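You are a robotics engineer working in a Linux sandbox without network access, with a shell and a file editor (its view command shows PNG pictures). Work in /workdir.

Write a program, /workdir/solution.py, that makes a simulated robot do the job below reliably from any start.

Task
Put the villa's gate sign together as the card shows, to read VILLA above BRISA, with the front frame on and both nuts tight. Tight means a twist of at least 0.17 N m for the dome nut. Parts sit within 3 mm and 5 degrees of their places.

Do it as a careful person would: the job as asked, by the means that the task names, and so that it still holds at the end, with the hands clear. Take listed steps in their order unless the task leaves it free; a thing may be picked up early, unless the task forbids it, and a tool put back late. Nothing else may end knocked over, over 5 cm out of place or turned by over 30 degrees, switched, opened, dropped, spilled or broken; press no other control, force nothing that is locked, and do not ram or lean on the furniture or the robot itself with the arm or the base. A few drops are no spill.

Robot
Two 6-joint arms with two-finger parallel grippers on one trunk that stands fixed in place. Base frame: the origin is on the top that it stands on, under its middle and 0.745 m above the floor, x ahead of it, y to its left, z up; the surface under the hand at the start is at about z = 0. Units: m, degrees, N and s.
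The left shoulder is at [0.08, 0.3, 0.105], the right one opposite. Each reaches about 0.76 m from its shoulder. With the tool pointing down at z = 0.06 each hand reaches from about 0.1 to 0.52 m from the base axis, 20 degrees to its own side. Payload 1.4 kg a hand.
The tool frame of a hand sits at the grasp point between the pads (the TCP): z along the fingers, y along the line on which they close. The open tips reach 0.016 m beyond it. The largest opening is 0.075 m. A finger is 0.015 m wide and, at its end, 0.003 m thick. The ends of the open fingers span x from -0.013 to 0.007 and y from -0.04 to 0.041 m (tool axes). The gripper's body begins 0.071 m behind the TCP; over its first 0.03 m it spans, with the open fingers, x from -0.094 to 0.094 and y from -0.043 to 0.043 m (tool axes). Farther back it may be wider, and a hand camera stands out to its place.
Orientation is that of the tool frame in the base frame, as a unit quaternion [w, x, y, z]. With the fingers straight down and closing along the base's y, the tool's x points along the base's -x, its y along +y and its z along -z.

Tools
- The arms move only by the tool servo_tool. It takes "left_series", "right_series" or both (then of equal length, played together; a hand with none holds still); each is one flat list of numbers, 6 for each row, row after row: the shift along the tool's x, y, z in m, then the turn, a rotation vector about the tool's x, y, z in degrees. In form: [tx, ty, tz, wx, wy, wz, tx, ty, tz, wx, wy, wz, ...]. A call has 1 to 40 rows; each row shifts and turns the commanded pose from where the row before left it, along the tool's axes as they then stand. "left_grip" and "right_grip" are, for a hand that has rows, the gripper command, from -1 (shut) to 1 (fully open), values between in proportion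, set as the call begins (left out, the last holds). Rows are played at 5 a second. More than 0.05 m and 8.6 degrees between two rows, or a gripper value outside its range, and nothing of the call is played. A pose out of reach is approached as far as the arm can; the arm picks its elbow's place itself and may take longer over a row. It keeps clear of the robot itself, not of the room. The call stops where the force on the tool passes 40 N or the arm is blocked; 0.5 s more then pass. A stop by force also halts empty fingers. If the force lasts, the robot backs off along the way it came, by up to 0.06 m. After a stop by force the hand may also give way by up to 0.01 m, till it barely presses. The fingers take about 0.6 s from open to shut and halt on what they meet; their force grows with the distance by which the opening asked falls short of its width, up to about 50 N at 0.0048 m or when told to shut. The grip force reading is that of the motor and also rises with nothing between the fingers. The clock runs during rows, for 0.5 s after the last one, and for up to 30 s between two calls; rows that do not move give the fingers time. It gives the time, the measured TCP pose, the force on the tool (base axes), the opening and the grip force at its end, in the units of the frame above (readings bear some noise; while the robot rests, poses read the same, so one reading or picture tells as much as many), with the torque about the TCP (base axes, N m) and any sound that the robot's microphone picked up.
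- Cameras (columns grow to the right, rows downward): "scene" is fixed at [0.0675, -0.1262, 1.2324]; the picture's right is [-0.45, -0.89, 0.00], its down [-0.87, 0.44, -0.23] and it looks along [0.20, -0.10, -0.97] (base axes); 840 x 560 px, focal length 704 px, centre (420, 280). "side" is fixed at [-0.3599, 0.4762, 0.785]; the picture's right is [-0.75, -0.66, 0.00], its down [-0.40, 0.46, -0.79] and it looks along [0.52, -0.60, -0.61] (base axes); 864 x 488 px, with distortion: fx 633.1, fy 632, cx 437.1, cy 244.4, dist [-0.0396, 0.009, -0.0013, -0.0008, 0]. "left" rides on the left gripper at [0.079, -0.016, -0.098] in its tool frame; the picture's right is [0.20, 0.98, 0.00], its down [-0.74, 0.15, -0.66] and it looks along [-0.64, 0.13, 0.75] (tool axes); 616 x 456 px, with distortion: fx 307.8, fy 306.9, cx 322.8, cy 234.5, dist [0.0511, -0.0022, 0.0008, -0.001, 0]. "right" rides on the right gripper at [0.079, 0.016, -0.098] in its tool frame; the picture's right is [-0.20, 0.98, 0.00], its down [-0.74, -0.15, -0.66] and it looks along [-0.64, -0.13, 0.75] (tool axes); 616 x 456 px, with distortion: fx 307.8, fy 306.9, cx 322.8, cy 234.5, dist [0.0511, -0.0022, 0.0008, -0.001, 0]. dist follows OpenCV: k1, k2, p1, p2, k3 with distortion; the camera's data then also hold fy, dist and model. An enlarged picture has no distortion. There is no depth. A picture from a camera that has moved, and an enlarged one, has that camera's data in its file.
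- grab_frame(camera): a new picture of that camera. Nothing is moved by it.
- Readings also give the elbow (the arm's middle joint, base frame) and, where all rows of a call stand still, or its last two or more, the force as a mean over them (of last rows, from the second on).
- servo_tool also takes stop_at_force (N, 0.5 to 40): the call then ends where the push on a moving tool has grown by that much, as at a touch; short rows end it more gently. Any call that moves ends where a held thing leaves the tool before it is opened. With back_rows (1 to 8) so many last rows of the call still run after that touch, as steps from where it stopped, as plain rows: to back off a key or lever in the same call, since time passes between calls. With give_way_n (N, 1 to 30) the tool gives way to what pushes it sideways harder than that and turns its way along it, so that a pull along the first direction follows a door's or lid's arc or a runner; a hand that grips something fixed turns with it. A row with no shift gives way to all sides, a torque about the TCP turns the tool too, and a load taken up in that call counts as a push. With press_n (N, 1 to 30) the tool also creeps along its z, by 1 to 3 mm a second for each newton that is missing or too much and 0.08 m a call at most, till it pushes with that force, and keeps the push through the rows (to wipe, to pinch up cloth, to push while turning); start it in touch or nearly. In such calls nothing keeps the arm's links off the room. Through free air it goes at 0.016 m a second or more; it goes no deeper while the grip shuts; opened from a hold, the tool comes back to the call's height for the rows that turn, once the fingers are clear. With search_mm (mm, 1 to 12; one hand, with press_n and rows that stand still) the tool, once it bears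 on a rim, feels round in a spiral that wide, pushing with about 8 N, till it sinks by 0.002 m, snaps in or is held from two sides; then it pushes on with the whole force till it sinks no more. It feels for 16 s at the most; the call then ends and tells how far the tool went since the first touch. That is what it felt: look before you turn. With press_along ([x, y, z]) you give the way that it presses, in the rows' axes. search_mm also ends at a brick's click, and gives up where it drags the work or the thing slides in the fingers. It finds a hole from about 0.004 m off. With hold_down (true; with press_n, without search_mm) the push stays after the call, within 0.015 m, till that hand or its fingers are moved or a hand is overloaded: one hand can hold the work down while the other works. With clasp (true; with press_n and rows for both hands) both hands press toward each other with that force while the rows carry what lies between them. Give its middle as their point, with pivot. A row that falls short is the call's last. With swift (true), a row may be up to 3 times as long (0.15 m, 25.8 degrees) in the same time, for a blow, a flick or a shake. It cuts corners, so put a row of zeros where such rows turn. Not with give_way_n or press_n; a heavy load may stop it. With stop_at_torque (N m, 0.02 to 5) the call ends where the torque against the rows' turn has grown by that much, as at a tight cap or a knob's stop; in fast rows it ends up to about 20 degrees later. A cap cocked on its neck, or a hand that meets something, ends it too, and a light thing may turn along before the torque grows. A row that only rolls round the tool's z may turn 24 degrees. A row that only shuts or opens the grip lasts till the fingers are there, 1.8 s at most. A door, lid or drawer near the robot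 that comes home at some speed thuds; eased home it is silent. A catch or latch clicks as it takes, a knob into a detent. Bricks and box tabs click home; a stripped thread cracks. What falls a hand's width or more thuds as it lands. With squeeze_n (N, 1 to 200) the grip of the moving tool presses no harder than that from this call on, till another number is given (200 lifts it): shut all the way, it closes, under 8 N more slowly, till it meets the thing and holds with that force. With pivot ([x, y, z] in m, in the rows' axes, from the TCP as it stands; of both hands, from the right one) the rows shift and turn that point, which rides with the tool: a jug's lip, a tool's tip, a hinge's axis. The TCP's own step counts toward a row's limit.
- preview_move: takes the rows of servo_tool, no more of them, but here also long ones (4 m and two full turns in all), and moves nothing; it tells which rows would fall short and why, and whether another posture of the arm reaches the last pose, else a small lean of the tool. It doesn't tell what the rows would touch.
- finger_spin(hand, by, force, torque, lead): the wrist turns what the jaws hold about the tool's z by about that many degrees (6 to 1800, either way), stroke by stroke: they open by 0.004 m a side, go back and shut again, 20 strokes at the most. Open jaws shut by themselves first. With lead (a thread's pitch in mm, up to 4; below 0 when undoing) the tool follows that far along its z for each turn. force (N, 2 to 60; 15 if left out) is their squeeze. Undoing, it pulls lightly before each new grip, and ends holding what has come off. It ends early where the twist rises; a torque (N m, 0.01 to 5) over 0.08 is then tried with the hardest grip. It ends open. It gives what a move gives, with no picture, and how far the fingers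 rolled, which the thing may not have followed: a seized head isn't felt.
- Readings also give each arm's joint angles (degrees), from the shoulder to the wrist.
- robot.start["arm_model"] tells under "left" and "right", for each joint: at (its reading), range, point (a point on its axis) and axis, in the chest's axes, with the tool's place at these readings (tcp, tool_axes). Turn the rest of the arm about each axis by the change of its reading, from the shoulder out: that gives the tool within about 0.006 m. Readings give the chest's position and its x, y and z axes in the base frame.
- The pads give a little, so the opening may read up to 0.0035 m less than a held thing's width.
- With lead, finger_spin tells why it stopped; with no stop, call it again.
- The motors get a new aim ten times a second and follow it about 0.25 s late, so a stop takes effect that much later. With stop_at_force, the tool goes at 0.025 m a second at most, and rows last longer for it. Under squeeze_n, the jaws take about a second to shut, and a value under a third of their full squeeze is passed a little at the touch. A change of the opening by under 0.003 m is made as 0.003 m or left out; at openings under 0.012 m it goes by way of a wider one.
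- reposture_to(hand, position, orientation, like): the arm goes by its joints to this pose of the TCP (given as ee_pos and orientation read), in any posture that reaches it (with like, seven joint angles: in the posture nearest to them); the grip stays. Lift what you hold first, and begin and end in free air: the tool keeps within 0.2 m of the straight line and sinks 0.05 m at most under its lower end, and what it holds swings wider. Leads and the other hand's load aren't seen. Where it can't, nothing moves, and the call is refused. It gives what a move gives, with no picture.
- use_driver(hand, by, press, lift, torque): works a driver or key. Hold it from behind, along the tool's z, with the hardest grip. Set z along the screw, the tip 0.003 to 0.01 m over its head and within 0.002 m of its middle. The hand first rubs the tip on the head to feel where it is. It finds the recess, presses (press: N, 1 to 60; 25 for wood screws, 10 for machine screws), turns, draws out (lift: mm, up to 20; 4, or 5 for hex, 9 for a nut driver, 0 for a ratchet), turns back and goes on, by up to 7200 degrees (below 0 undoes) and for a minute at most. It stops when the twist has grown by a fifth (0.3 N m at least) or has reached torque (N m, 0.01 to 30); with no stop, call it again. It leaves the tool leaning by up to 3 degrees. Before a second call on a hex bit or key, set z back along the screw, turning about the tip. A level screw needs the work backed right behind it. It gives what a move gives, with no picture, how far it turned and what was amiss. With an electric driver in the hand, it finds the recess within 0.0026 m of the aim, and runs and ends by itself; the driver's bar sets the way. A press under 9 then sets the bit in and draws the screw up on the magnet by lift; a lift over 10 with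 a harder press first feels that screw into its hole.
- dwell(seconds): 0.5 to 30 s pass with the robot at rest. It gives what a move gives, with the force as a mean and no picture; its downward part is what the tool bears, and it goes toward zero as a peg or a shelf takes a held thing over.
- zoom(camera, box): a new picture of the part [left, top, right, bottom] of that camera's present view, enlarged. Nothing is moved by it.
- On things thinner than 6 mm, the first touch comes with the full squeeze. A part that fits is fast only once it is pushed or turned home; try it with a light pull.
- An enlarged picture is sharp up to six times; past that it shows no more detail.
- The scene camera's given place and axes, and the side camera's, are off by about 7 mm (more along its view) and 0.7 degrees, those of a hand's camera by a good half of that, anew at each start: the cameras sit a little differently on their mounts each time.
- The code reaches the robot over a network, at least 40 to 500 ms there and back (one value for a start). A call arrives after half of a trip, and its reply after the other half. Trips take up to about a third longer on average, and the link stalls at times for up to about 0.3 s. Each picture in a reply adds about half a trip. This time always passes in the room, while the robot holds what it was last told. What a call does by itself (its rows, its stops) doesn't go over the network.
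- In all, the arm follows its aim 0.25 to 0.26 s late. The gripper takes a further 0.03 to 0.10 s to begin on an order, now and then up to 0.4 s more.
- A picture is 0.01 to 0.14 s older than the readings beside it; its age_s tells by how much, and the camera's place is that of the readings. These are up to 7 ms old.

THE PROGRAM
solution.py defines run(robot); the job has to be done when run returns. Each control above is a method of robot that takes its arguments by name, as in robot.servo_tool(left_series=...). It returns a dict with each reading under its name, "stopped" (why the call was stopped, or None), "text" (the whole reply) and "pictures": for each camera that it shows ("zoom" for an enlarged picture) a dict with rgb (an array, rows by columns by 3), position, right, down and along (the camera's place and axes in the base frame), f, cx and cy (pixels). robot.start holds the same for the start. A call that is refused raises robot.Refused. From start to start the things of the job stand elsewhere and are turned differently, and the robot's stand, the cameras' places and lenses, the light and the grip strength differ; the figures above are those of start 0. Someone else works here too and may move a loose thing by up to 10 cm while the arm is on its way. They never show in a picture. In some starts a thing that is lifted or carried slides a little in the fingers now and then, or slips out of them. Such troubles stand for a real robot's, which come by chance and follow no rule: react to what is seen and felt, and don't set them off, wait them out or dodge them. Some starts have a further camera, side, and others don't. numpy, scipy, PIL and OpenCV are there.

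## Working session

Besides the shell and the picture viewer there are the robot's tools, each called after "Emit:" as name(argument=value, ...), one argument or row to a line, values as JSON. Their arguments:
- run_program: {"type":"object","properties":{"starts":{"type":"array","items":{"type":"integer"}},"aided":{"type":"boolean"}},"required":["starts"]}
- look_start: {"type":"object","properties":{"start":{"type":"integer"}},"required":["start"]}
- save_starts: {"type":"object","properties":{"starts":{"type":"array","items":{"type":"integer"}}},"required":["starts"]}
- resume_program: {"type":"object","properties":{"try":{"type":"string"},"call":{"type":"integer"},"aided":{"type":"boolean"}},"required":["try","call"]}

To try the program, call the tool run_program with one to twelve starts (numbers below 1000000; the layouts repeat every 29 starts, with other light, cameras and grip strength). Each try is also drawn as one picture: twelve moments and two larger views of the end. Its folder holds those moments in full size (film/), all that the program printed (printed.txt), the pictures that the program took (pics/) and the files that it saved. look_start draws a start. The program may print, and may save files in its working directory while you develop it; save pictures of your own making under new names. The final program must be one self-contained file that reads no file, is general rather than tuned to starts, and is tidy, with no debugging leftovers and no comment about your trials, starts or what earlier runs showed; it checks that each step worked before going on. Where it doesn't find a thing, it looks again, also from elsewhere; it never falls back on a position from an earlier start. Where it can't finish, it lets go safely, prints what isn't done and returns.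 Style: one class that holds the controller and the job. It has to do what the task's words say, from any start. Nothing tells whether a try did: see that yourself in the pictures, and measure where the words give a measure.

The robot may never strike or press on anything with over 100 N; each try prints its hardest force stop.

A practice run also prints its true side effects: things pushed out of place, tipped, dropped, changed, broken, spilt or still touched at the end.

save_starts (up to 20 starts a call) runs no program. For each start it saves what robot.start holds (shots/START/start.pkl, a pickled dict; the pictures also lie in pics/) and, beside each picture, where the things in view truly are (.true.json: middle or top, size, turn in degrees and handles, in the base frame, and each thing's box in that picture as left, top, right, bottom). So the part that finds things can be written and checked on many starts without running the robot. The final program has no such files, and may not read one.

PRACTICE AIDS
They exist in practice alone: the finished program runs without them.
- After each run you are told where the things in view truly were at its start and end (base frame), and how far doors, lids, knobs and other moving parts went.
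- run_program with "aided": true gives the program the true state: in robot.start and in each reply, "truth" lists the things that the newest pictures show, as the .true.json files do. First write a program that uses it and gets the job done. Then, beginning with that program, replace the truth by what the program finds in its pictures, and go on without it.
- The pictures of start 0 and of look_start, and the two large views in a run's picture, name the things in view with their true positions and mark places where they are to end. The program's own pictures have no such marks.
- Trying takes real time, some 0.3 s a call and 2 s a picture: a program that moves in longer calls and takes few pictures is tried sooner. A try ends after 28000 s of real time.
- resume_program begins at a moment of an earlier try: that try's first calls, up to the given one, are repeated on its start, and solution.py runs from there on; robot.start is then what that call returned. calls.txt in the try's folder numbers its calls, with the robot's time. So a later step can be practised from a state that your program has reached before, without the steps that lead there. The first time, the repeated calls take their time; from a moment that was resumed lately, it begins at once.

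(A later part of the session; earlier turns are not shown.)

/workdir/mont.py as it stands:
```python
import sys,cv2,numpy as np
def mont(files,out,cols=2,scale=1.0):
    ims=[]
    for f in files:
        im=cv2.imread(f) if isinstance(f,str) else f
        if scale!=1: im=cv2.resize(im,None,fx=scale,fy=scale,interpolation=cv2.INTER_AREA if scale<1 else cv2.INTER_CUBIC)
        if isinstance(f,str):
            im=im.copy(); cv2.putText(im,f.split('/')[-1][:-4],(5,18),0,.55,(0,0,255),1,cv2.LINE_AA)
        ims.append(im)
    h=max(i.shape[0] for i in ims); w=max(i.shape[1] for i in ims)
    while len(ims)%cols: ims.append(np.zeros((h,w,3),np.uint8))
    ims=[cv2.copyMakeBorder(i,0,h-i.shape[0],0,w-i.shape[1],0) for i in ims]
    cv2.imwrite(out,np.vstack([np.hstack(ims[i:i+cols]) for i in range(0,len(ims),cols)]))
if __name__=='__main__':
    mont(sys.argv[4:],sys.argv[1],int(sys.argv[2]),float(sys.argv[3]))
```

View /workdir/view/a.png

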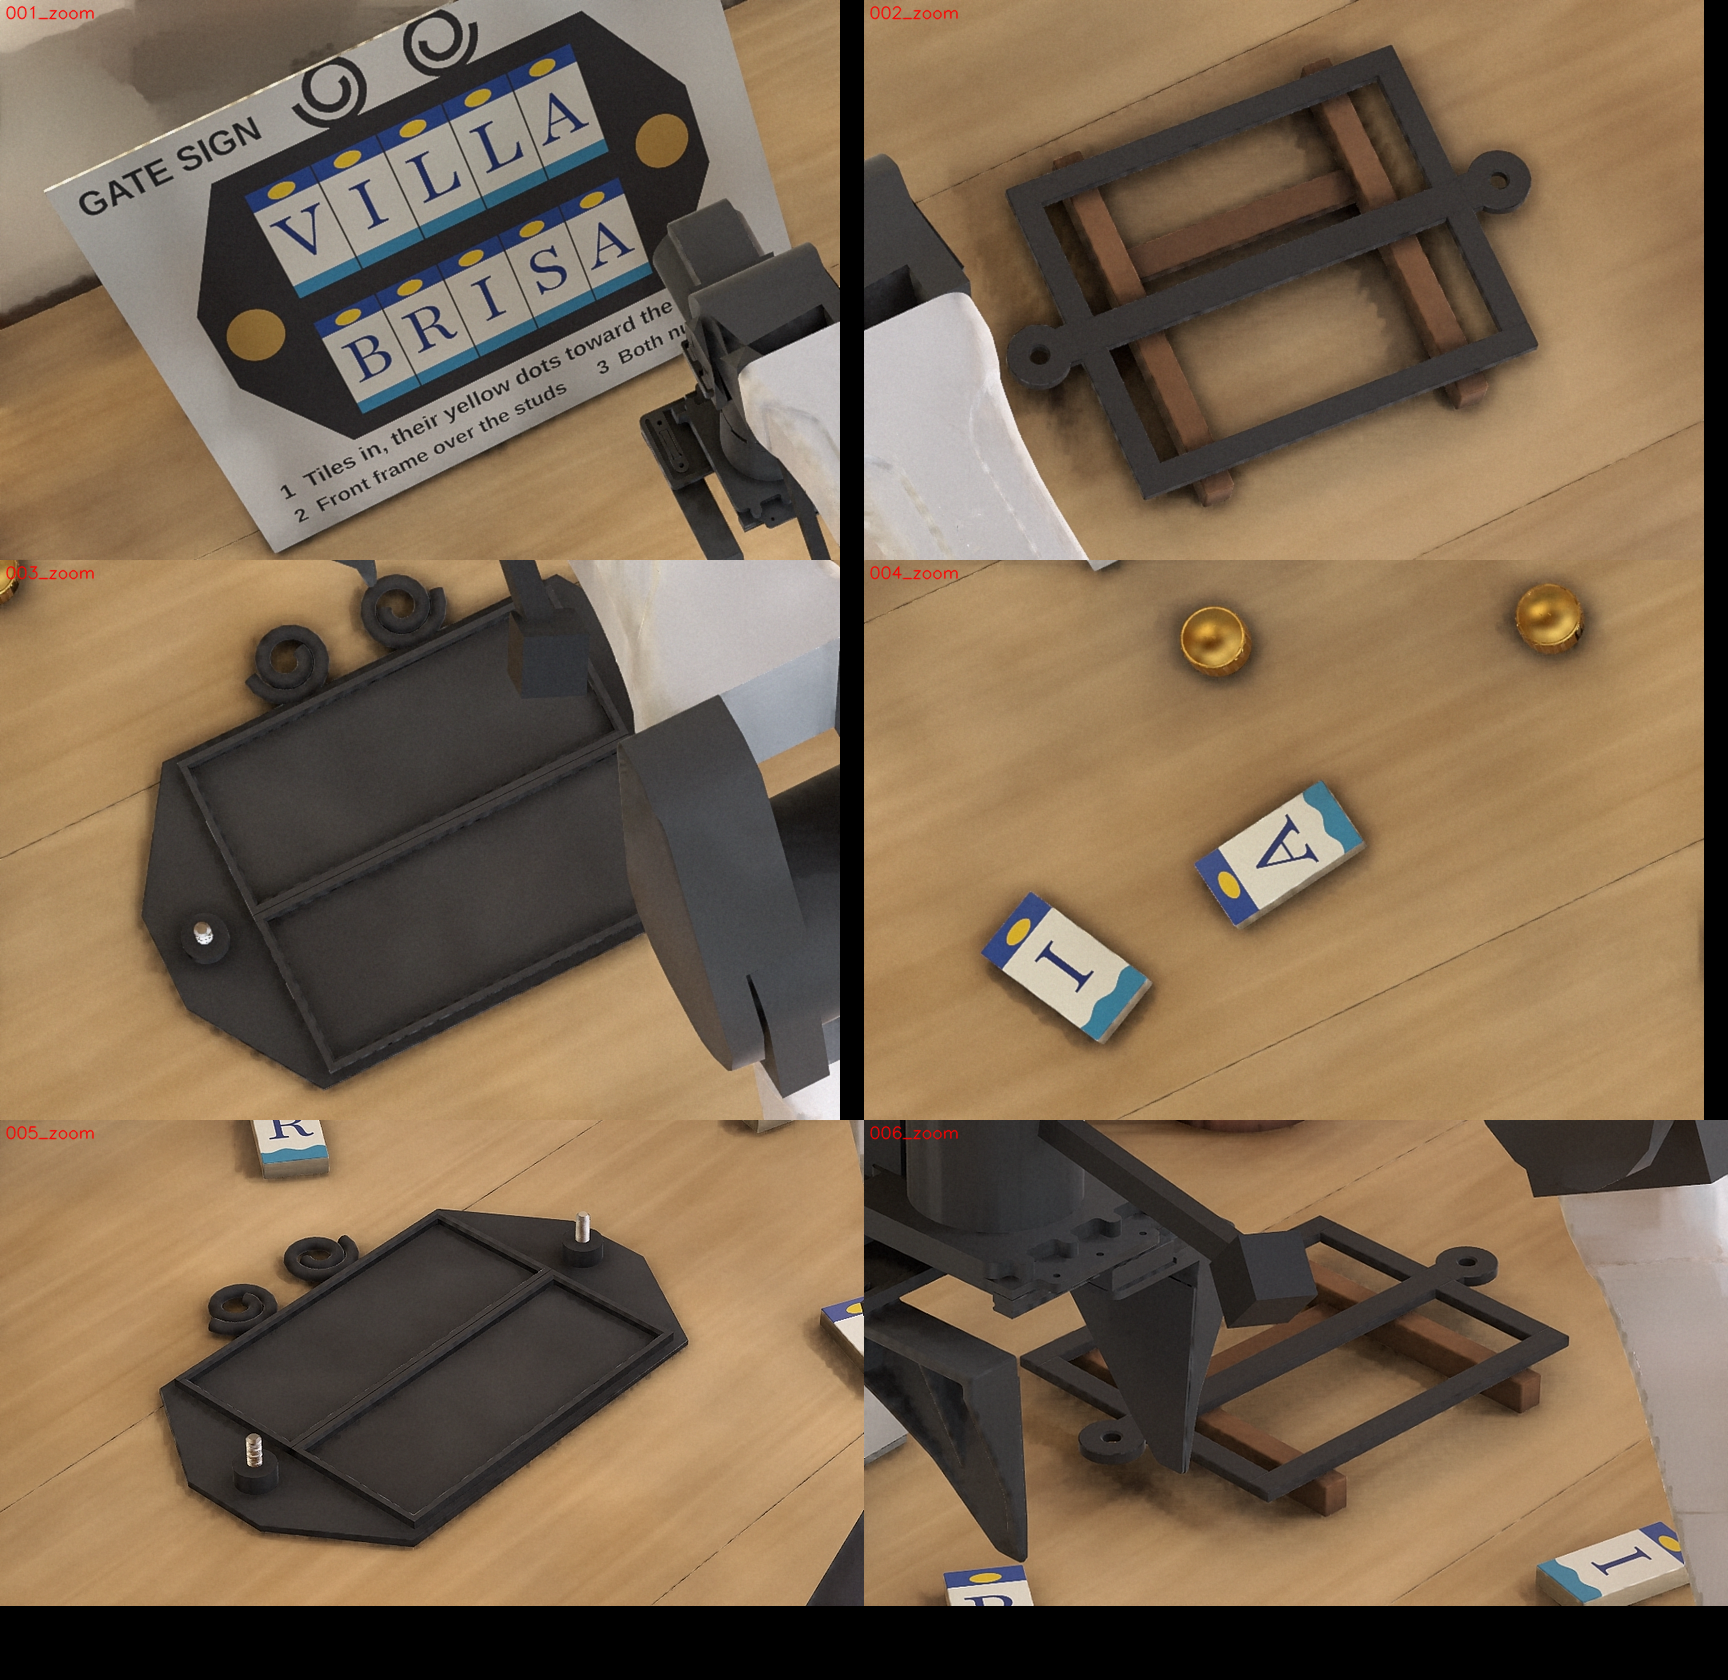

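View /workdir/view/b.png

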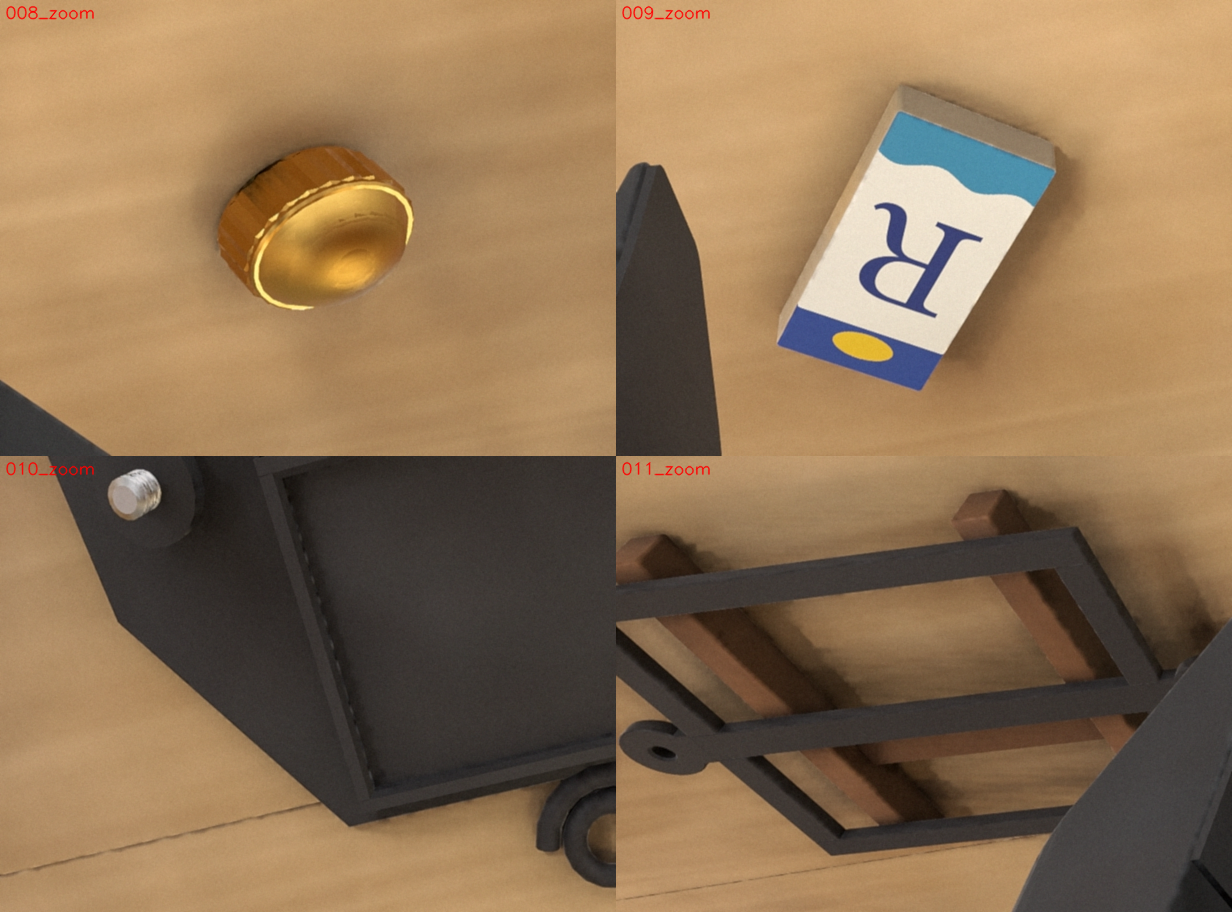

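```bash
cd /workdir; python3 mont.py view/a.png 3 0.8 $(for s in 13 14 16 17 18 19 20 21 22 23 24 27; do echo shots/$s/pics/000_scene.png; done)
```

```text
(no output)
```

View /workdir/view/a.png

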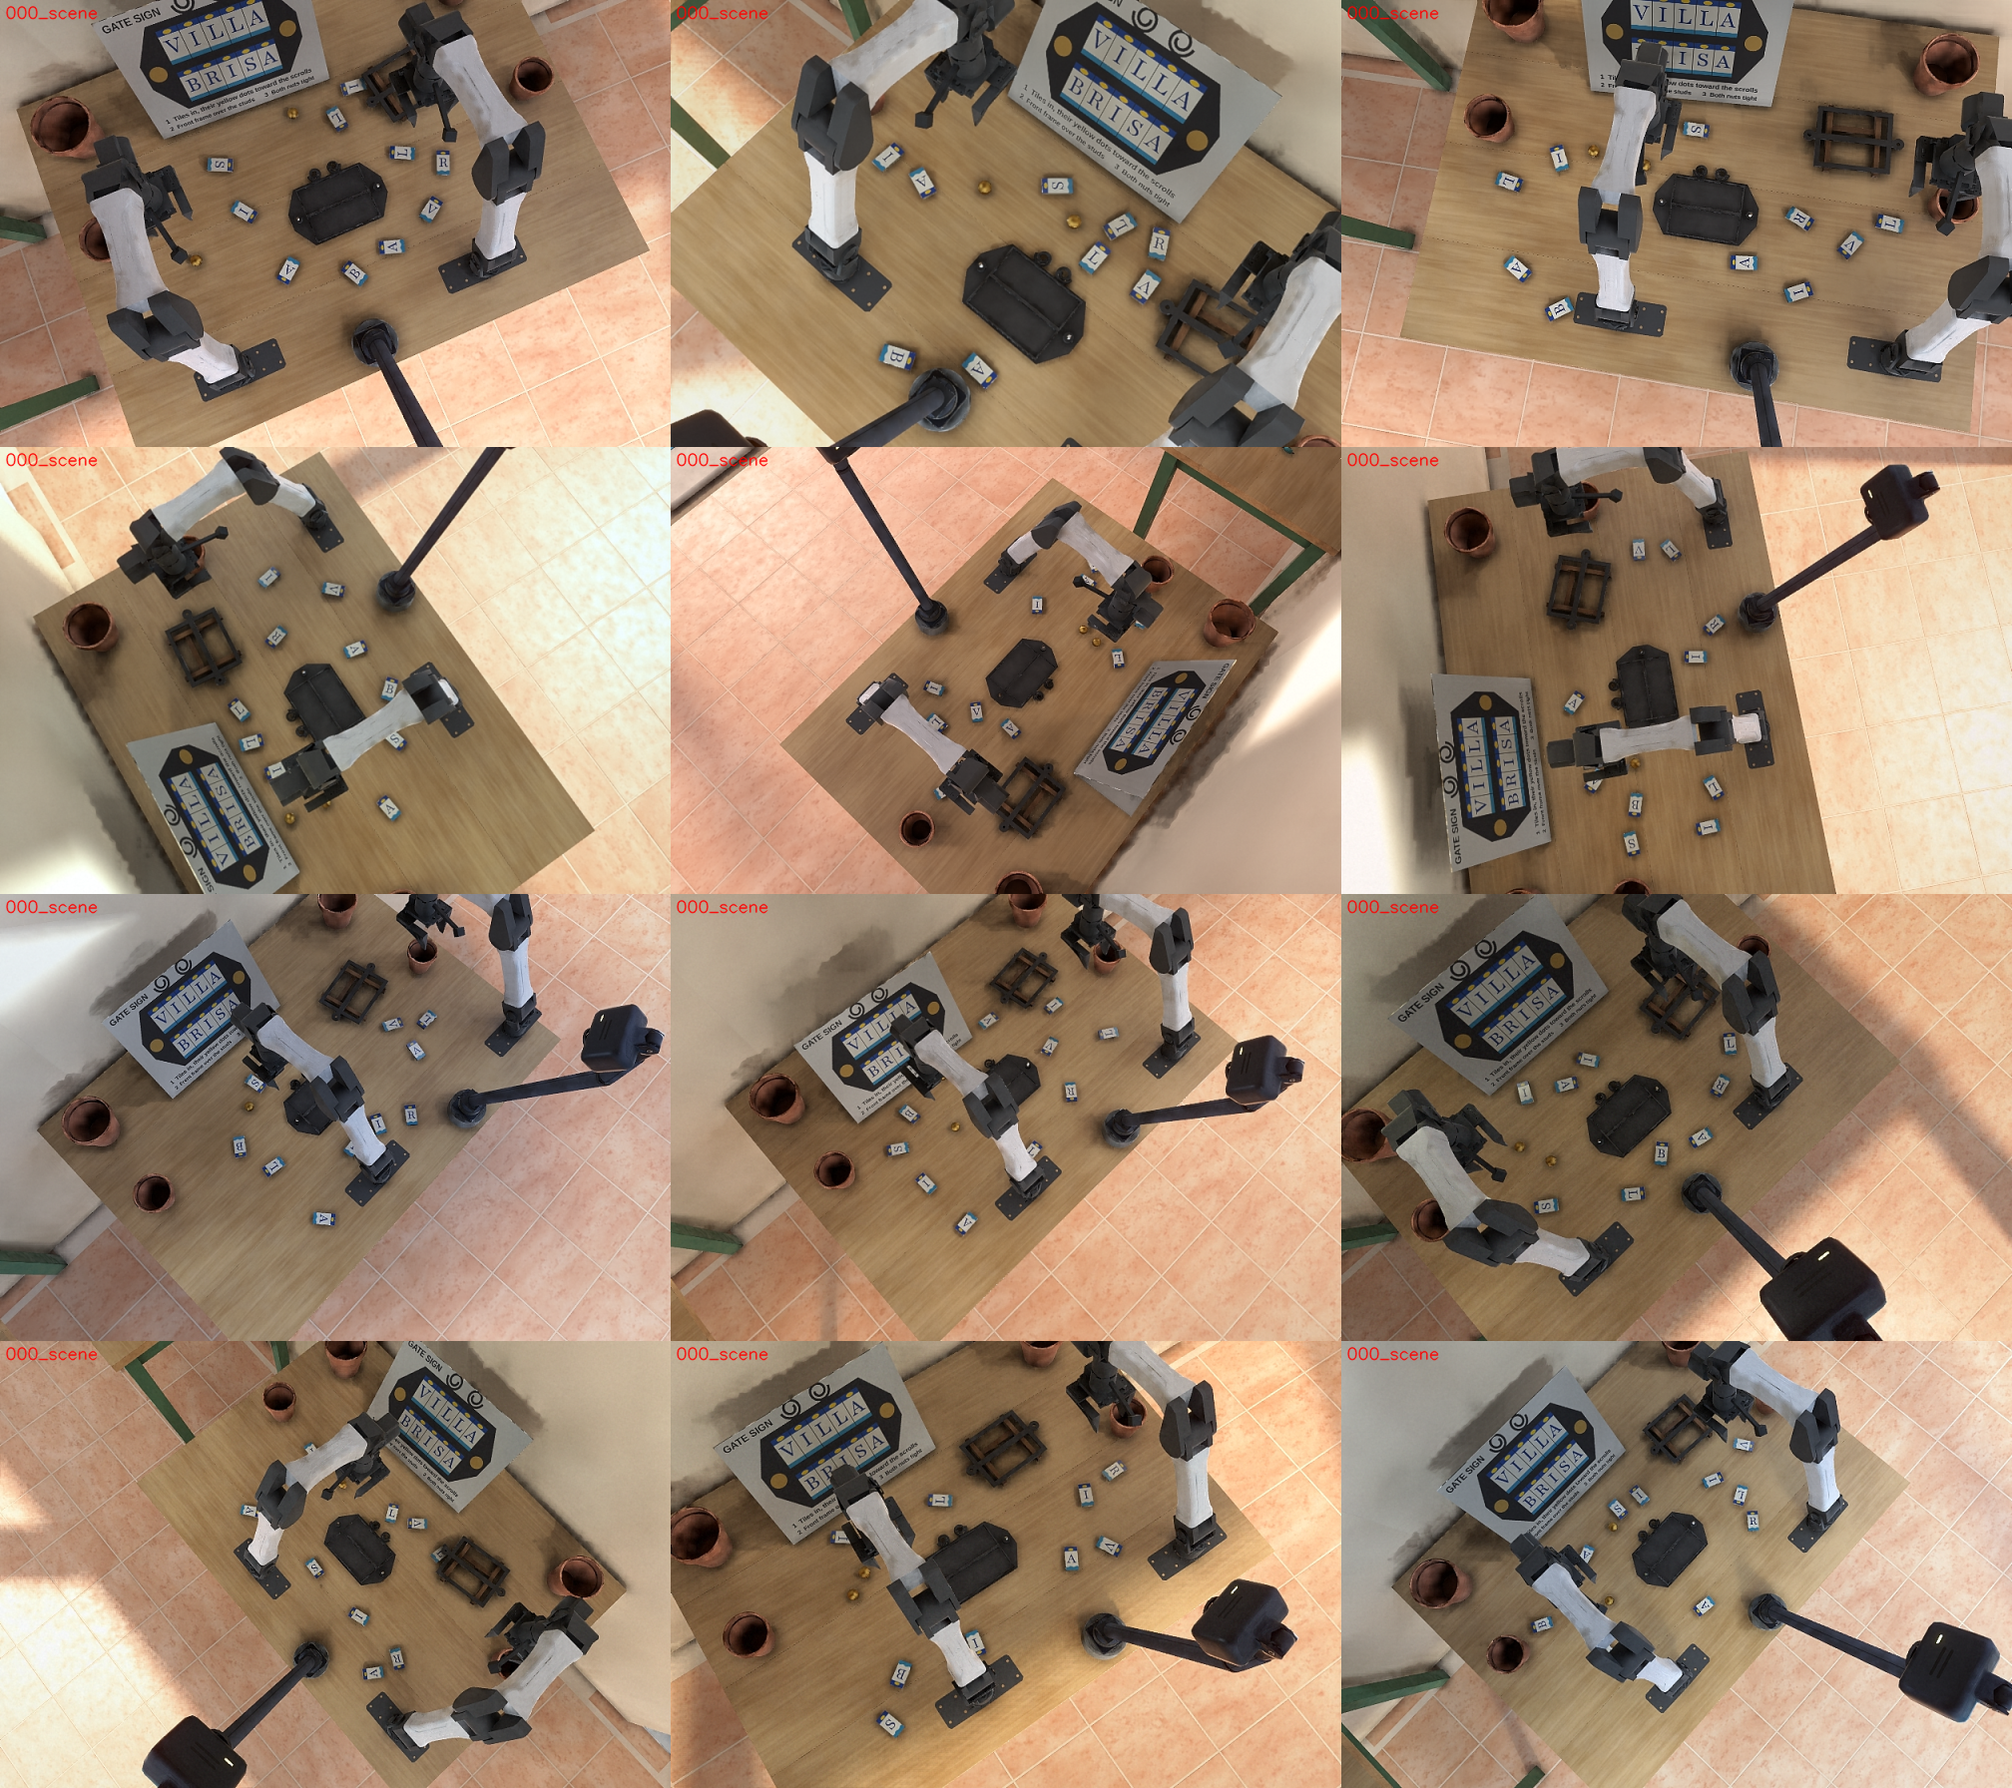

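```bash
cd /workdir
cat > kin.py <<'E'
import numpy as np
from scipy.spatial.transform import Rotation as Rot
def pose(R=None,p=(0,0,0)):
    T=np.eye(4); T[:3,:3]=np.eye(3) if R is None else R; T[:3,3]=p; return T
def inv(T):
    return pose(T[:3,:3].T,-T[:3,:3].T@T[:3,3])
def rot(v): return Rot.from_rotvec(v).as_matrix()
def rv(R): return Rot.from_matrix(R).as_rotvec()
IDX=[0,1,3,4,5,6]
def fk(m,q,frames=False):
    T=pose(p=(0,0,0.105)); F=[]
    for k,i in enumerate(IDX):
        a=np.array(m['axis'][i]);a/=np.linalg.norm(a); p=np.array(m['point'][i])
        R=rot(a*np.radians(q[k]-m['at'][i])); T=T@pose(R,p-R@p); F.append((T[:3,:3]@p+T[:3,3],T[:3,:3]@a))
    A=np.array(m['tool_axes']).T; u,_,v=np.linalg.svd(A)
    T=T@pose(u@v,m['tcp'])
    return (T,F) if frames else T
def read(r,h):
    w,x,y,z=r[h+'_orientation']; return pose(Rot.from_quat([x,y,z,w]).as_matrix(),r[h+'_ee_pos'])
E
python3 -c "
from kin import *
import pickle
np.set_printoptions(precision=4,suppress=True)
for s in (0,1,5):
  d=pickle.load(open(f'shots/{s}/start.pkl','rb'))
  for h in ('left','right'):
    m=d['arm_model'][h]
    T,F=fk(m,[0,0,90,0,90,0],True)
    print(h,T[:3].ravel()); 
    if s==0:
      for p,a in F: print('   ',p,a)
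    print(fk(m,np.array(d[h+'_joint angles'])[IDX])[:3,3]-read(d,h)[:3,3])
    c=d['pictures'][h]; C=pose(np.array([c['right'],c['down'],c['along']]).T,c['position'])
    print((inv(fk(m,np.array(m['at'])[IDX]))@C)[:3].ravel())
"

```

```text
left [ 0.0002 -0.0002  1.      0.5653  0.      1.      0.0002  0.3    -1.
  0.      0.0002  0.3852]
    [0.06   0.3    0.0641] [ 0.  0. -1.]
    [0.08  0.3   0.105] [-0.0001  1.     -0.    ]
    [0.0799 0.3    0.369 ] [-0.0001  1.     -0.    ]
    [0.3249 0.3    0.4291] [-0.0001  1.      0.    ]
    [0.3989 0.3001 0.4686] [-0.0002 -0.      1.    ]
    [0.4342 0.3    0.4291] [-1.     -0.0002 -0.0002]
[ 0.      0.0003 -0.0001]
[ 0.2012 -0.7389 -0.643   0.0778  0.9795  0.1508  0.1333 -0.017  -0.0016
 -0.6567  0.7541 -0.0977]
right [-0.0002  0.0001  1.      0.5653 -0.0001  1.     -0.0001 -0.3    -1.
 -0.0001 -0.0002  0.3849]
    [ 0.06   -0.3     0.0641] [0. 0. 1.]
    [ 0.08   -0.2999  0.105 ] [ 0.  1. -0.]
    [ 0.08  -0.3    0.369] [ 0.  1. -0.]
    [ 0.325  -0.2999  0.429 ] [ 0.  1. -0.]
    [ 0.399  -0.3     0.4685] [-0.0002 -0.     -1.    ]
    [ 0.4343 -0.3     0.429 ] [ 1.     -0.0001 -0.0002]
[-0.0001 -0.0002 -0.    ]
[-0.2048 -0.7385 -0.6425  0.0792  0.9788 -0.1554 -0.1333  0.0154 -0.0014
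 -0.6561  0.7546 -0.0972]
left [ 0.0001 -0.0001  1.      0.5652 -0.0001  1.      0.0001  0.3    -1.
 -0.0001  0.0001  0.385 ]
[ 0.0004 -0.0003  0.    ]
[ 0.2021 -0.7384 -0.6432  0.079   0.9794  0.1521  0.1332 -0.0169 -0.0006
 -0.6569  0.7539 -0.0976]
right [ 0.0001 -0.0001  1.      0.5653  0.0001  1.      0.0001 -0.3    -1.
  0.0001  0.0001  0.3851]
[ 0.0004  0.0001 -0.    ]
[-0.2041 -0.7383 -0.6428  0.0793  0.9789 -0.1543 -0.1336  0.0166 -0.0006
 -0.6566  0.7542 -0.0974]
left [ 0.      0.0001  1.      0.5653  0.      1.     -0.0001  0.2999 -1.
  0.      0.      0.385 ]
[-0.0004  0.0001 -0.0001]
[ 0.2016 -0.7385 -0.6433  0.0786  0.9795  0.1525  0.1318 -0.0152  0.0008
 -0.6567  0.7541 -0.0975]
right [ 0.0001  0.      1.      0.5652  0.      1.     -0.     -0.3    -1.
  0.      0.0001  0.385 ]
[-0.0002  0.0001  0.0001]
[-0.2042 -0.7382 -0.6428  0.0777  0.979  -0.1534 -0.1346  0.0166  0.0007
 -0.6568  0.754  -0.0973]
```

```bash
cd /workdir; cat > kin2.py <<'E'
import numpy as np
from scipy.spatial.transform import Rotation as Rot
def pose(R=None,p=(0,0,0)):
    T=np.eye(4); T[:3,:3]=np.eye(3) if R is None else R; T[:3,3]=p; return T
def inv(T):
    return pose(T[:3,:3].T,-T[:3,:3].T@T[:3,3])
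def rot(v): return Rot.from_rotvec(v).as_matrix()
def rv(R): return Rot.from_matrix(R).as_rotvec()
def Rx(a): c,s=np.cos(a),np.sin(a); return np.array([[1,0,0],[0,c,-s],[0,s,c]])
def Ry(a): c,s=np.cos(a),np.sin(a); return np.array([[c,0,s],[0,1,0],[-s,0,c]])
def Rz(a): c,s=np.cos(a),np.sin(a); return np.array([[c,-s,0],[s,c,0],[0,0,1]])
D=np.pi/180
BASE={'left':np.array([.06,.3,.105]),'right':np.array([.06,-.3,.105])}
LO=np.array([-148,-88,2,-88,2,-118])*D; HI=np.array([148,118,175,88,178,118])*D
TOOL=np.array([[0,0,1.],[0,1,0],[-1,0,0]])
def fk(h,q,chain=False):
    R1=Rz(q[0]); s=BASE[h]+R1@[.02,0,0]; R2=R1@Ry(q[1]); e=s+R2@[0,0,.264]; R3=R2@Ry(q[2]-np.pi/2); w=e+R3@[.245,0,.06]
    R4=R3@Ry(q[3]); c=w+R4@[.074,0,0]; R6=R4@Rz(np.pi/2-q[4])@Rx(q[5])@TOOL
    T=pose(R6,c+R6@[.044,0,.1663])
    return (T,(s,e,w,c,R4)) if chain else T
def ik(h,T):
    R=T[:3,:3]; c=T[:3,3]-R@[.044,0,.1663]-BASE[h]; q0=np.arctan2(c[1],c[0]); L=Rz(-q0)@R@TOOL.T
    z=L[:,0]; phi=np.arctan2(-z[2],z[0]); 
    if phi<-np.pi/2: phi+=2*np.pi
    b=np.arcsin(np.clip(z[1],-1,1)); M=Rz(-b)@Ry(-phi)@L; q5=np.arctan2(M[2,1],M[1,1])
    u=np.hypot(c[0],c[1])-.02-.074*np.cos(phi); v=c[2]+.074*np.sin(phi); d=np.hypot(u,v); l1,l2=.264,np.hypot(.245,.06)
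    if d>=l1+l2 or d<.03: return None
    q1=np.arctan2(u,v)-np.arccos((l1*l1+d*d-l2*l2)/(2*l1*d)); q2=np.pi-np.arccos((l1*l1+l2*l2-d*d)/(2*l1*l2))+np.arctan2(.06,.245)
    return np.array([q0,q1,q2,phi-q1-q2+np.pi/2,np.pi/2-b,q5])
def margin(q): return -9 if q is None else min((q-LO).min(),(HI-q).min())/D
def joints(r,h):
    q=np.array(r[h+'_joint angles'])[[0,1,3,4,5,6]]*D
    if h=='left': q=q*[-1,1,1,1,-1,-1]+[0,0,0,0,np.pi,0]
    return q
def read(r,h):
    w,x,y,z=r[h+'_orientation']; return pose(Rot.from_quat([x,y,z,w]).as_matrix(),r[h+'_ee_pos'])
DOWN=np.diag([-1.,1,-1])
def down(p,yaw=0,lean=0): return pose(Rz(yaw*D)@DOWN@Ry(-lean*D),p)
def campose(c): 
    u,_,v=np.linalg.svd(np.array([c['right'],c['down'],c['along']],float).T); return pose(u@v,c['position'])
def v6(T): return np.r_[T[:3,3]*1000,rv(T[:3,:3])/D]
def dif(A,B):
    "B relative to A in base axes, mm/deg"
    return np.r_[(B[:3,3]-A[:3,3])*1000,rv(B[:3,:3]@A[:3,:3].T)/D]
E
python3 -c "
from kin2 import *
import pickle
np.set_printoptions(precision=2,suppress=True,linewidth=200)
d=pickle.load(open('shots/0/start.pkl','rb'))
for h in BASE:
    q=joints(d,h); print(q/D, ik(h,read(d,h))/D, dif(fk(h,q),read(d,h)))
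q=np.array([20,30,80,50,70,60])*D; print(ik('right',fk('right',q))/D)
print(down([0,0,0],0,20)[:3,2])
# reach table
for yaw in (0,90,115):
  print('yaw',yaw)
  for z in (.012,.05,.08,.11,.14,.2):
    rs=[r for r in np.arange(.04,.7,.01) if margin(ik('right',down([.06+r,-.3,z],yaw)))>1]
    print('  z',z,(round(rs[0],2),round(rs[-1],2)) if rs else None)
for lean in(0,10,20,30,40):
    rs=[r for r in np.arange(.04,.8,.01) if margin(ik('right',down([.06+r,-.3,.012],0,lean)))>1]; print(lean,rs[0],rs[-1])
"

```

```text
[-0.4 25.2 75.6 79.9 90.2 -0.3] [-0.42 25.2  75.57 79.92 90.23 -0.31] [ 0.04 -0.23  0.14 -0.03 -0.01 -0.02]
[ 0.4 25.7 73.8 82.5 89.8  0.4] [ 0.41 25.66 73.83 82.46 89.76  0.41] [ 0.04  0.18  0.09  0.04 -0.05  0.  ]
[20. 30. 80. 50. 70. 60.]
[ 0.34  0.   -0.94]
yaw 0
  z 0.012 (np.float64(0.04), np.float64(0.46))
  z 0.05 (np.float64(0.04), np.float64(0.44))
  z 0.08 (np.float64(0.04), np.float64(0.42))
  z 0.11 (np.float64(0.05), np.float64(0.39))
  z 0.14 (np.float64(0.1), np.float64(0.35))
  z 0.2 None
yaw 90
  z 0.012 (np.float64(0.04), np.float64(0.51))
  z 0.05 (np.float64(0.04), np.float64(0.49))
  z 0.08 (np.float64(0.05), np.float64(0.46))
  z 0.11 (np.float64(0.09), np.float64(0.43))
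  z 0.14 (np.float64(0.13), np.float64(0.39))
  z 0.2 None
yaw 115
  z 0.012 (np.float64(0.04), np.float64(0.52))
  z 0.05 (np.float64(0.04), np.float64(0.5))
  z 0.08 (np.float64(0.07), np.float64(0.48))
  z 0.11 (np.float64(0.11), np.float64(0.45))
  z 0.14 (np.float64(0.15), np.float64(0.41))
  z 0.2 None
0 0.04 0.4600000000000001
10 0.04 0.5100000000000001
20 0.04 0.5500000000000002
30 0.060000000000000005 0.5900000000000002
40 0.11000000000000001 0.6400000000000001
```

```bash
cd /workdir; cat > dev.py <<'E'
import numpy as np, pickle
from kin2 import *
np.set_printoptions(precision=2,suppress=True,linewidth=200)
class Dev:
    def __init__(s,robot):
        s.robot=robot; s.r=robot.start; s.cmd={h:read(s.r,h) for h in BASE}; s.log=[]; s.n=0
    def now(s,h): return read(s.r,h)
    def play(s,h,poses,**kw):
        rows=[]
        for T in poses:
            d=inv(s.cmd[h])@T; rows.append(np.r_[d[:3,3],rv(d[:3,:3])/D]); s.cmd[h]=T
        for i in range(0,len(rows),40):
            s.r=s.robot.servo_tool(**{h+'_series':[float(x) for x in np.ravel(rows[i:i+40])]},**kw); s.n+=1
            if s.r['stopped']: print('STOPPED',s.r['stopped']); break
        for k in s.r:
            if 'reach' in k or 'short' in k: print(k,s.r[k])
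        return s.r
    def goto(s,h,T,hold=1,**kw):
        a,b=ik(h,s.cmd[h]),ik(h,T); assert margin(b)>0,(b/D if b is not None else None)
        n=1
        while True:
            P=[fk(h,a+(b-a)*t) for t in np.linspace(0,1,n+1)]
            if all(np.linalg.norm(dif(x,y)[:3])<35 and np.linalg.norm(dif(x,y)[3:])<8 for x,y in zip(P,P[1:])): break
            n+=1
        return s.play(h,P[1:]+[T]*hold,**kw)
    def line(s,h,T,step=.01,hold=1,**kw):
        A=s.cmd[h]; d=dif(A,T); n=int(max(np.linalg.norm(d[:3])/1000/step,np.linalg.norm(d[3:])/6))+1
        return s.play(h,[pose(rot(d[3:]*D*t)@A[:3,:3],A[:3,3]+d[:3]*t/1000) for t in np.linspace(0,1,n+1)[1:]]+[T]*hold,**kw)
    def shift(s,h,d,**kw):
        A=s.cmd[h]; d=np.r_[d,np.zeros(6-len(d))]; return s.line(h,pose(rot(d[3:]*D)@A[:3,:3],A[:3,3]+d[:3]/1000),**kw)
    def pic(s,cam,box=None,tag=''):
        r=s.robot.zoom(camera=cam,box=[int(b) for b in box]) if box is not None else s.robot.grab_frame(camera=cam); s.n+=1
        p=list(r['pictures'].values())[0]
        s.log.append(dict(n=s.n,cam=cam,tag=tag,pic={k:v for k,v in p.items()},read={k:v for k,v in s.r.items() if k not in('pictures','text','truth')},cmd=dict(s.cmd),truth=r.get('truth')))
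        return p
    def look(s,cam,pt,size,tag=''):
        if cam in BASE:
            st=s.robot.start; c=st['pictures'][cam] if 'pictures' in st and cam in st['pictures'] else None
            C=s.now(cam)@MOUNT[cam]; f,cx,cy,W,H=307.8,322.8,234.5,616,456
        else:
            c=s.robot.start['pictures'][cam]; C=campose(c); f,cx,cy=c['f'],c['cx'],c['cy']; H,W=c['rgb'].shape[:2]
        p=(inv(C)@np.r_[pt,1])[:3]; u,v=cx+f*p[0]/p[2],cy+f*p[1]/p[2]; w=min(W,f*size/p[2]); hh=w*H/W
        u=np.clip(u,w/2,W-w/2); v=np.clip(v,hh/2,H-hh/2)
        return s.pic(cam,[u-w/2,v-hh/2,u+w/2,v+hh/2],tag)
    def show(s,h,tag=''):
        print(tag,'err',dif(s.cmd[h],s.now(h)),'q',joints(s.r,h)/D,'F',s.r[h+'_force'],'w',s.r[h+'_grip_width'],s.r[h+'_finger_force'])
    def save(s): pickle.dump(s.log,open('log.pkl','wb'))
def _m(sg):
    u,_,v=np.linalg.svd(np.array([[.203*sg,.979,0],[-.7384,.153*sg,-.6566],[-.6429,.1333*sg,.7542]]).T); return pose(u@v,[.079,-.016*sg,-.0975])
MOUNT={'left':_m(1),'right':_m(-1)}
E
cat > solution.py <<'E'
import sys; sys.path.insert(0,'/workdir')
from dev import *
def run(robot):
    s=Dev(robot); h='right'
    s.show(h,'start')
    for i in range(3):
        s.play(h,[s.cmd[h]]*2); s.show(h,'zero')
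    tile=np.array([.33,-.512,.009])
    s.goto(h,down([.33,-.512,.09],-17)); s.show(h,'above'); s.pic(h); s.look(h,tile,.12,'tile')
    s.line(h,down([.33,-.512,.05],-17)); s.show(h,'low'); s.look(h,tile,.12,'tile')
    for ax in range(6):
        for sg in (1,-1):
            for i in range(6):
                d=np.zeros(6); d[ax]=sg*(1.0 if ax<3 else .5)
                s.shift(h,d); s.show(h,f'ax{ax} {sg}')
            s.look(h,tile,.12,'tile')
    s.shift(h,[0,0,50])
    for yaw in (-110,-70,30,70):
        s.goto(h,down([.33,-.512,.06],yaw)); s.show(h,'yaw'); s.look(h,tile,.12,'tile')
    s.goto(h,down([.33,-.45,.11],0))
    s.look('scene',[.334,-.25,.01],.32,'sign')
    s.look('side',[.334,-.25,.01],.3,'sign')
    for p,yaw in (([.334,-.25,.12],0),([.334,-.25,.1],80),([.334,-.25,.1],-80)):
        s.goto(h,down(p,yaw)); s.show(h,'sign'); s.pic(h,[0,0,616,456],'sign'); s.look(h,[.334,-.25,.01],.3,'sign')
    s.save()
E
```

```text
(no output)
```

Emit:
run_program(
  starts=[0],
)

```text
start 0: the program ran to its end; ended at 117 s after 113 calls; force stops 0; side effects: none; picture: runs/004_start0/film.png
truly, at the start (base frame, m): letter tile middle [0.096, -0.519, 0.005], turned -89.0 degrees; letter tile middle [0.446, 0.086, 0.005], turned -62.0 degrees; letter tile middle [0.12, -0.642, 0.005], turned -82.0 degrees; letter tile middle [0.318, 0.033, 0.005], turned -40.0 degrees; letter tile middle [0.184, -0.385, 0.005], turned -114.0 degrees; letter tile middle [0.182, -0.077, 0.005], turned 146.0 degrees; letter tile middle [0.482, -0.333, 0.005], turned -128.0 degrees; letter tile middle [0.33, -0.512, 0.005], turned 163.0 degrees; letter tile middle [0.086, 0.0, 0.005], turned 173.0 degrees; letter tile middle [0.45, -0.004,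 0.005], turned 9.0 degrees; front frame middle [0.514, -0.538, 0.017], turned -94.0 degrees; dome nut middle [0.49, -0.136, 0.009], turned 3.0 degrees; dome nut middle [0.539, -0.016, 0.009], turned -134.0 degrees; clay flower pot middle [0.435, 0.25, 0.043], turned -90.0 degrees; sign back middle [0.334, -0.25, 0.013], turned -90.0 degrees; frame rest middle [0.514, -0.538, 0.007], turned -94.0 degrees
truly, at the end (base frame, m): letter tile middle [0.096, -0.519, 0.005], turned -89.0 degrees; letter tile middle [0.446, 0.086, 0.005], turned -62.0 degrees; letter tile middle [0.12, -0.642, 0.005], turned -82.0 degrees; letter tile middle [0.318, 0.033, 0.005], turned -40.0 degrees; letter tile middle [0.184, -0.385, 0.005], turned -114.0 degrees; letter tile middle [0.182, -0.077, 0.005], turned 146.0 degrees; letter tile middle [0.482, -0.333, 0.005], turned -128.0 degrees; letter tile middle [0.33, -0.512, 0.005], turned 163.0 degrees; letter tile middle [0.086, 0.0, 0.005], turned 173.0 degrees; letter tile middle [0.45, -0.004, 0.005], turned 9.0 degrees; front frame middle [0.514, -0.538, 0.017], turned -94.0 degrees; dome nut middle [0.49, -0.136, 0.009], turned 3.0 degrees; dome nut middle [0.539, -0.016, 0.009], turned -134.0 degrees; clay flower pot middle [0.435, 0.25, 0.043], turned -90.0 degrees; sign back middle [0.334, -0.25, 0.013], turned -90.0 degrees; clay flower pot middle [0.695, 0.24, 0.055], turned -90.0 degrees
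4 -1 err [-0.3  -0.3  -1.   -0.04  0.78 -0.02] q [-35.5  27.5  87.8  65.7  90.7 -18.5] F [0.1, -0.4, -0.3] w 0.075 0.0
ax4 -1 err [ 0.2  -0.5  -0.9  -0.01  0.7  -0.14] q [-35.7  27.1  88.3  65.1  90.4 -18.6] F [-0.2, -0.1, 0.4] w 0.075 0.0
ax5 1 err [ 0.6   0.5  -0.9   0.16  0.32  0.06] q [-35.5  26.8  88.7  64.8  90.1 -19.1] F [1.8, -1.7, 0.5] w 0.075 0.0
ax5 1 err [ 0.1  -0.2  -1.    0.03  0.23 -0.21] q [-35.7  26.8  88.8  64.6  90.1 -19.5] F [0.8, -1.7, 0.0] w 0.075 0.0
ax5 1 err [ 0.5   0.9  -1.    0.16  0.33 -0.01] q [-35.4  26.8  88.8  64.8  90.  -20. ] F [2.9, -1.8, 0.1] w 0.075 0.1
ax5 1 err [-0.1   0.   -0.6   0.03  0.23 -0.29] q [-35.6  26.6  89.   64.6  90.1 -20.3] F [0.3, -0.3, 0.0] w 0.075 0.1
ax5 1 err [-0.2   0.   -0.6  -0.1   0.13 -0.2 ] q [-35.5  26.4  89.2  64.5  90.1 -20.8] F [0.9, 0.4, 0.0] w 0.075 0.2
ax5 1 err [-0.5  -0.1  -0.6   0.03  0.23 -0.36] q [-35.5  26.4  89.2  64.6  90.1 -21.1] F [-0.2, -0.6, 0.5] w 0.075 0.0
ax5 -1 err [-0.4  -0.3  -0.1   0.03  0.23  0.02] q [-35.5  26.4  89.   64.7  90.1 -21.1] F [-0.4, 0.1, -0.2] w 0.075 0.2
ax5 -1 err [-0.5  -0.3  -0.1   0.03  0.23  0.18] q [-35.6  26.4  89.1  64.7  90.1 -20.8] F [0.4, -0.1, -0.3] w 0.075 0.1
ax5 -1 err [-0.5  -0.3  -0.1  -0.08  0.24  0.44] q [-35.6  26.4  89.1  64.7  90.1 -20.6] F [0.5, 0.4, -0.4] w 0.075 0.1
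ax5 -1 err [ 0.    0.1   0.1  -0.1   0.13  0.13] q [-35.6  26.4  89.   64.7  90.1 -19.7] F [0.1, -0.2, 0.1] w 0.075 0.0
ax5 -1 err [-0.1   0.2   0.1  -0.1   0.13  0.29] q [-35.6  26.4  89.   64.7  90.1 -19.5] F [-0.1, -0.1, 0.1] w 0.075 0.2
ax5 -1 err [-0.2   0.2   0.1  -0.1   0.13  0.45] q [-35.7  26.4  89.   64.7  90.1 -19.1] F [0.1, -0.2, -0.9] w 0.075 0.0
yaw err [-0.8   0.3  -1.2   0.22  0.29  0.37] q [-44.8  20.7  95.2  64.4  90.1  64.8] F [1.3, -0.3, 0.0] w 0.075 0.1
yaw err [-1.4  -0.5   0.3  -0.23 -0.12 -0.37] q [-41.9  24.9  88.9  66.   90.1  28.6] F [1.2, -1.1, -0.6] w 0.075 0.1
yaw err [-1.   -1.8  -0.7   0.08  0.14 -0.57] q [-32.   21.4  94.1  64.6  90.1 -61.4] F [1.3, -0.7, -0.3] w 0.075 0.1
yaw err [-0.9   0.   -0.9  -0.04  0.25 -0.62] q [ -30.9   15.   102.7   62.5   90.1 -100.3] F [0.5, 0.5, 0.3] w 0.075 0.1
sign err [ 1.    0.6  -1.1   0.46  0.    0.23] q [ 8.9 11.1 93.8 75.1 89.6  8.6] F [0.1, -0.5, 0.0] w 0.075 0.0
sign err [ 0.   -1.2  -0.4  -0.05  0.41 -0.71] q [ 18.    6.  104.   70.3  89.9 -61.3] F [0.6, 0.7, 0.6] w 0.075 0.1
sign err [ 0.3   0.1  -1.1  -0.19  0.31  0.55] q [  1.5   2.9 107.6  69.9  90.1  80.9] F [0.2, 1.3, -0.6] w 0.075 0.0
```

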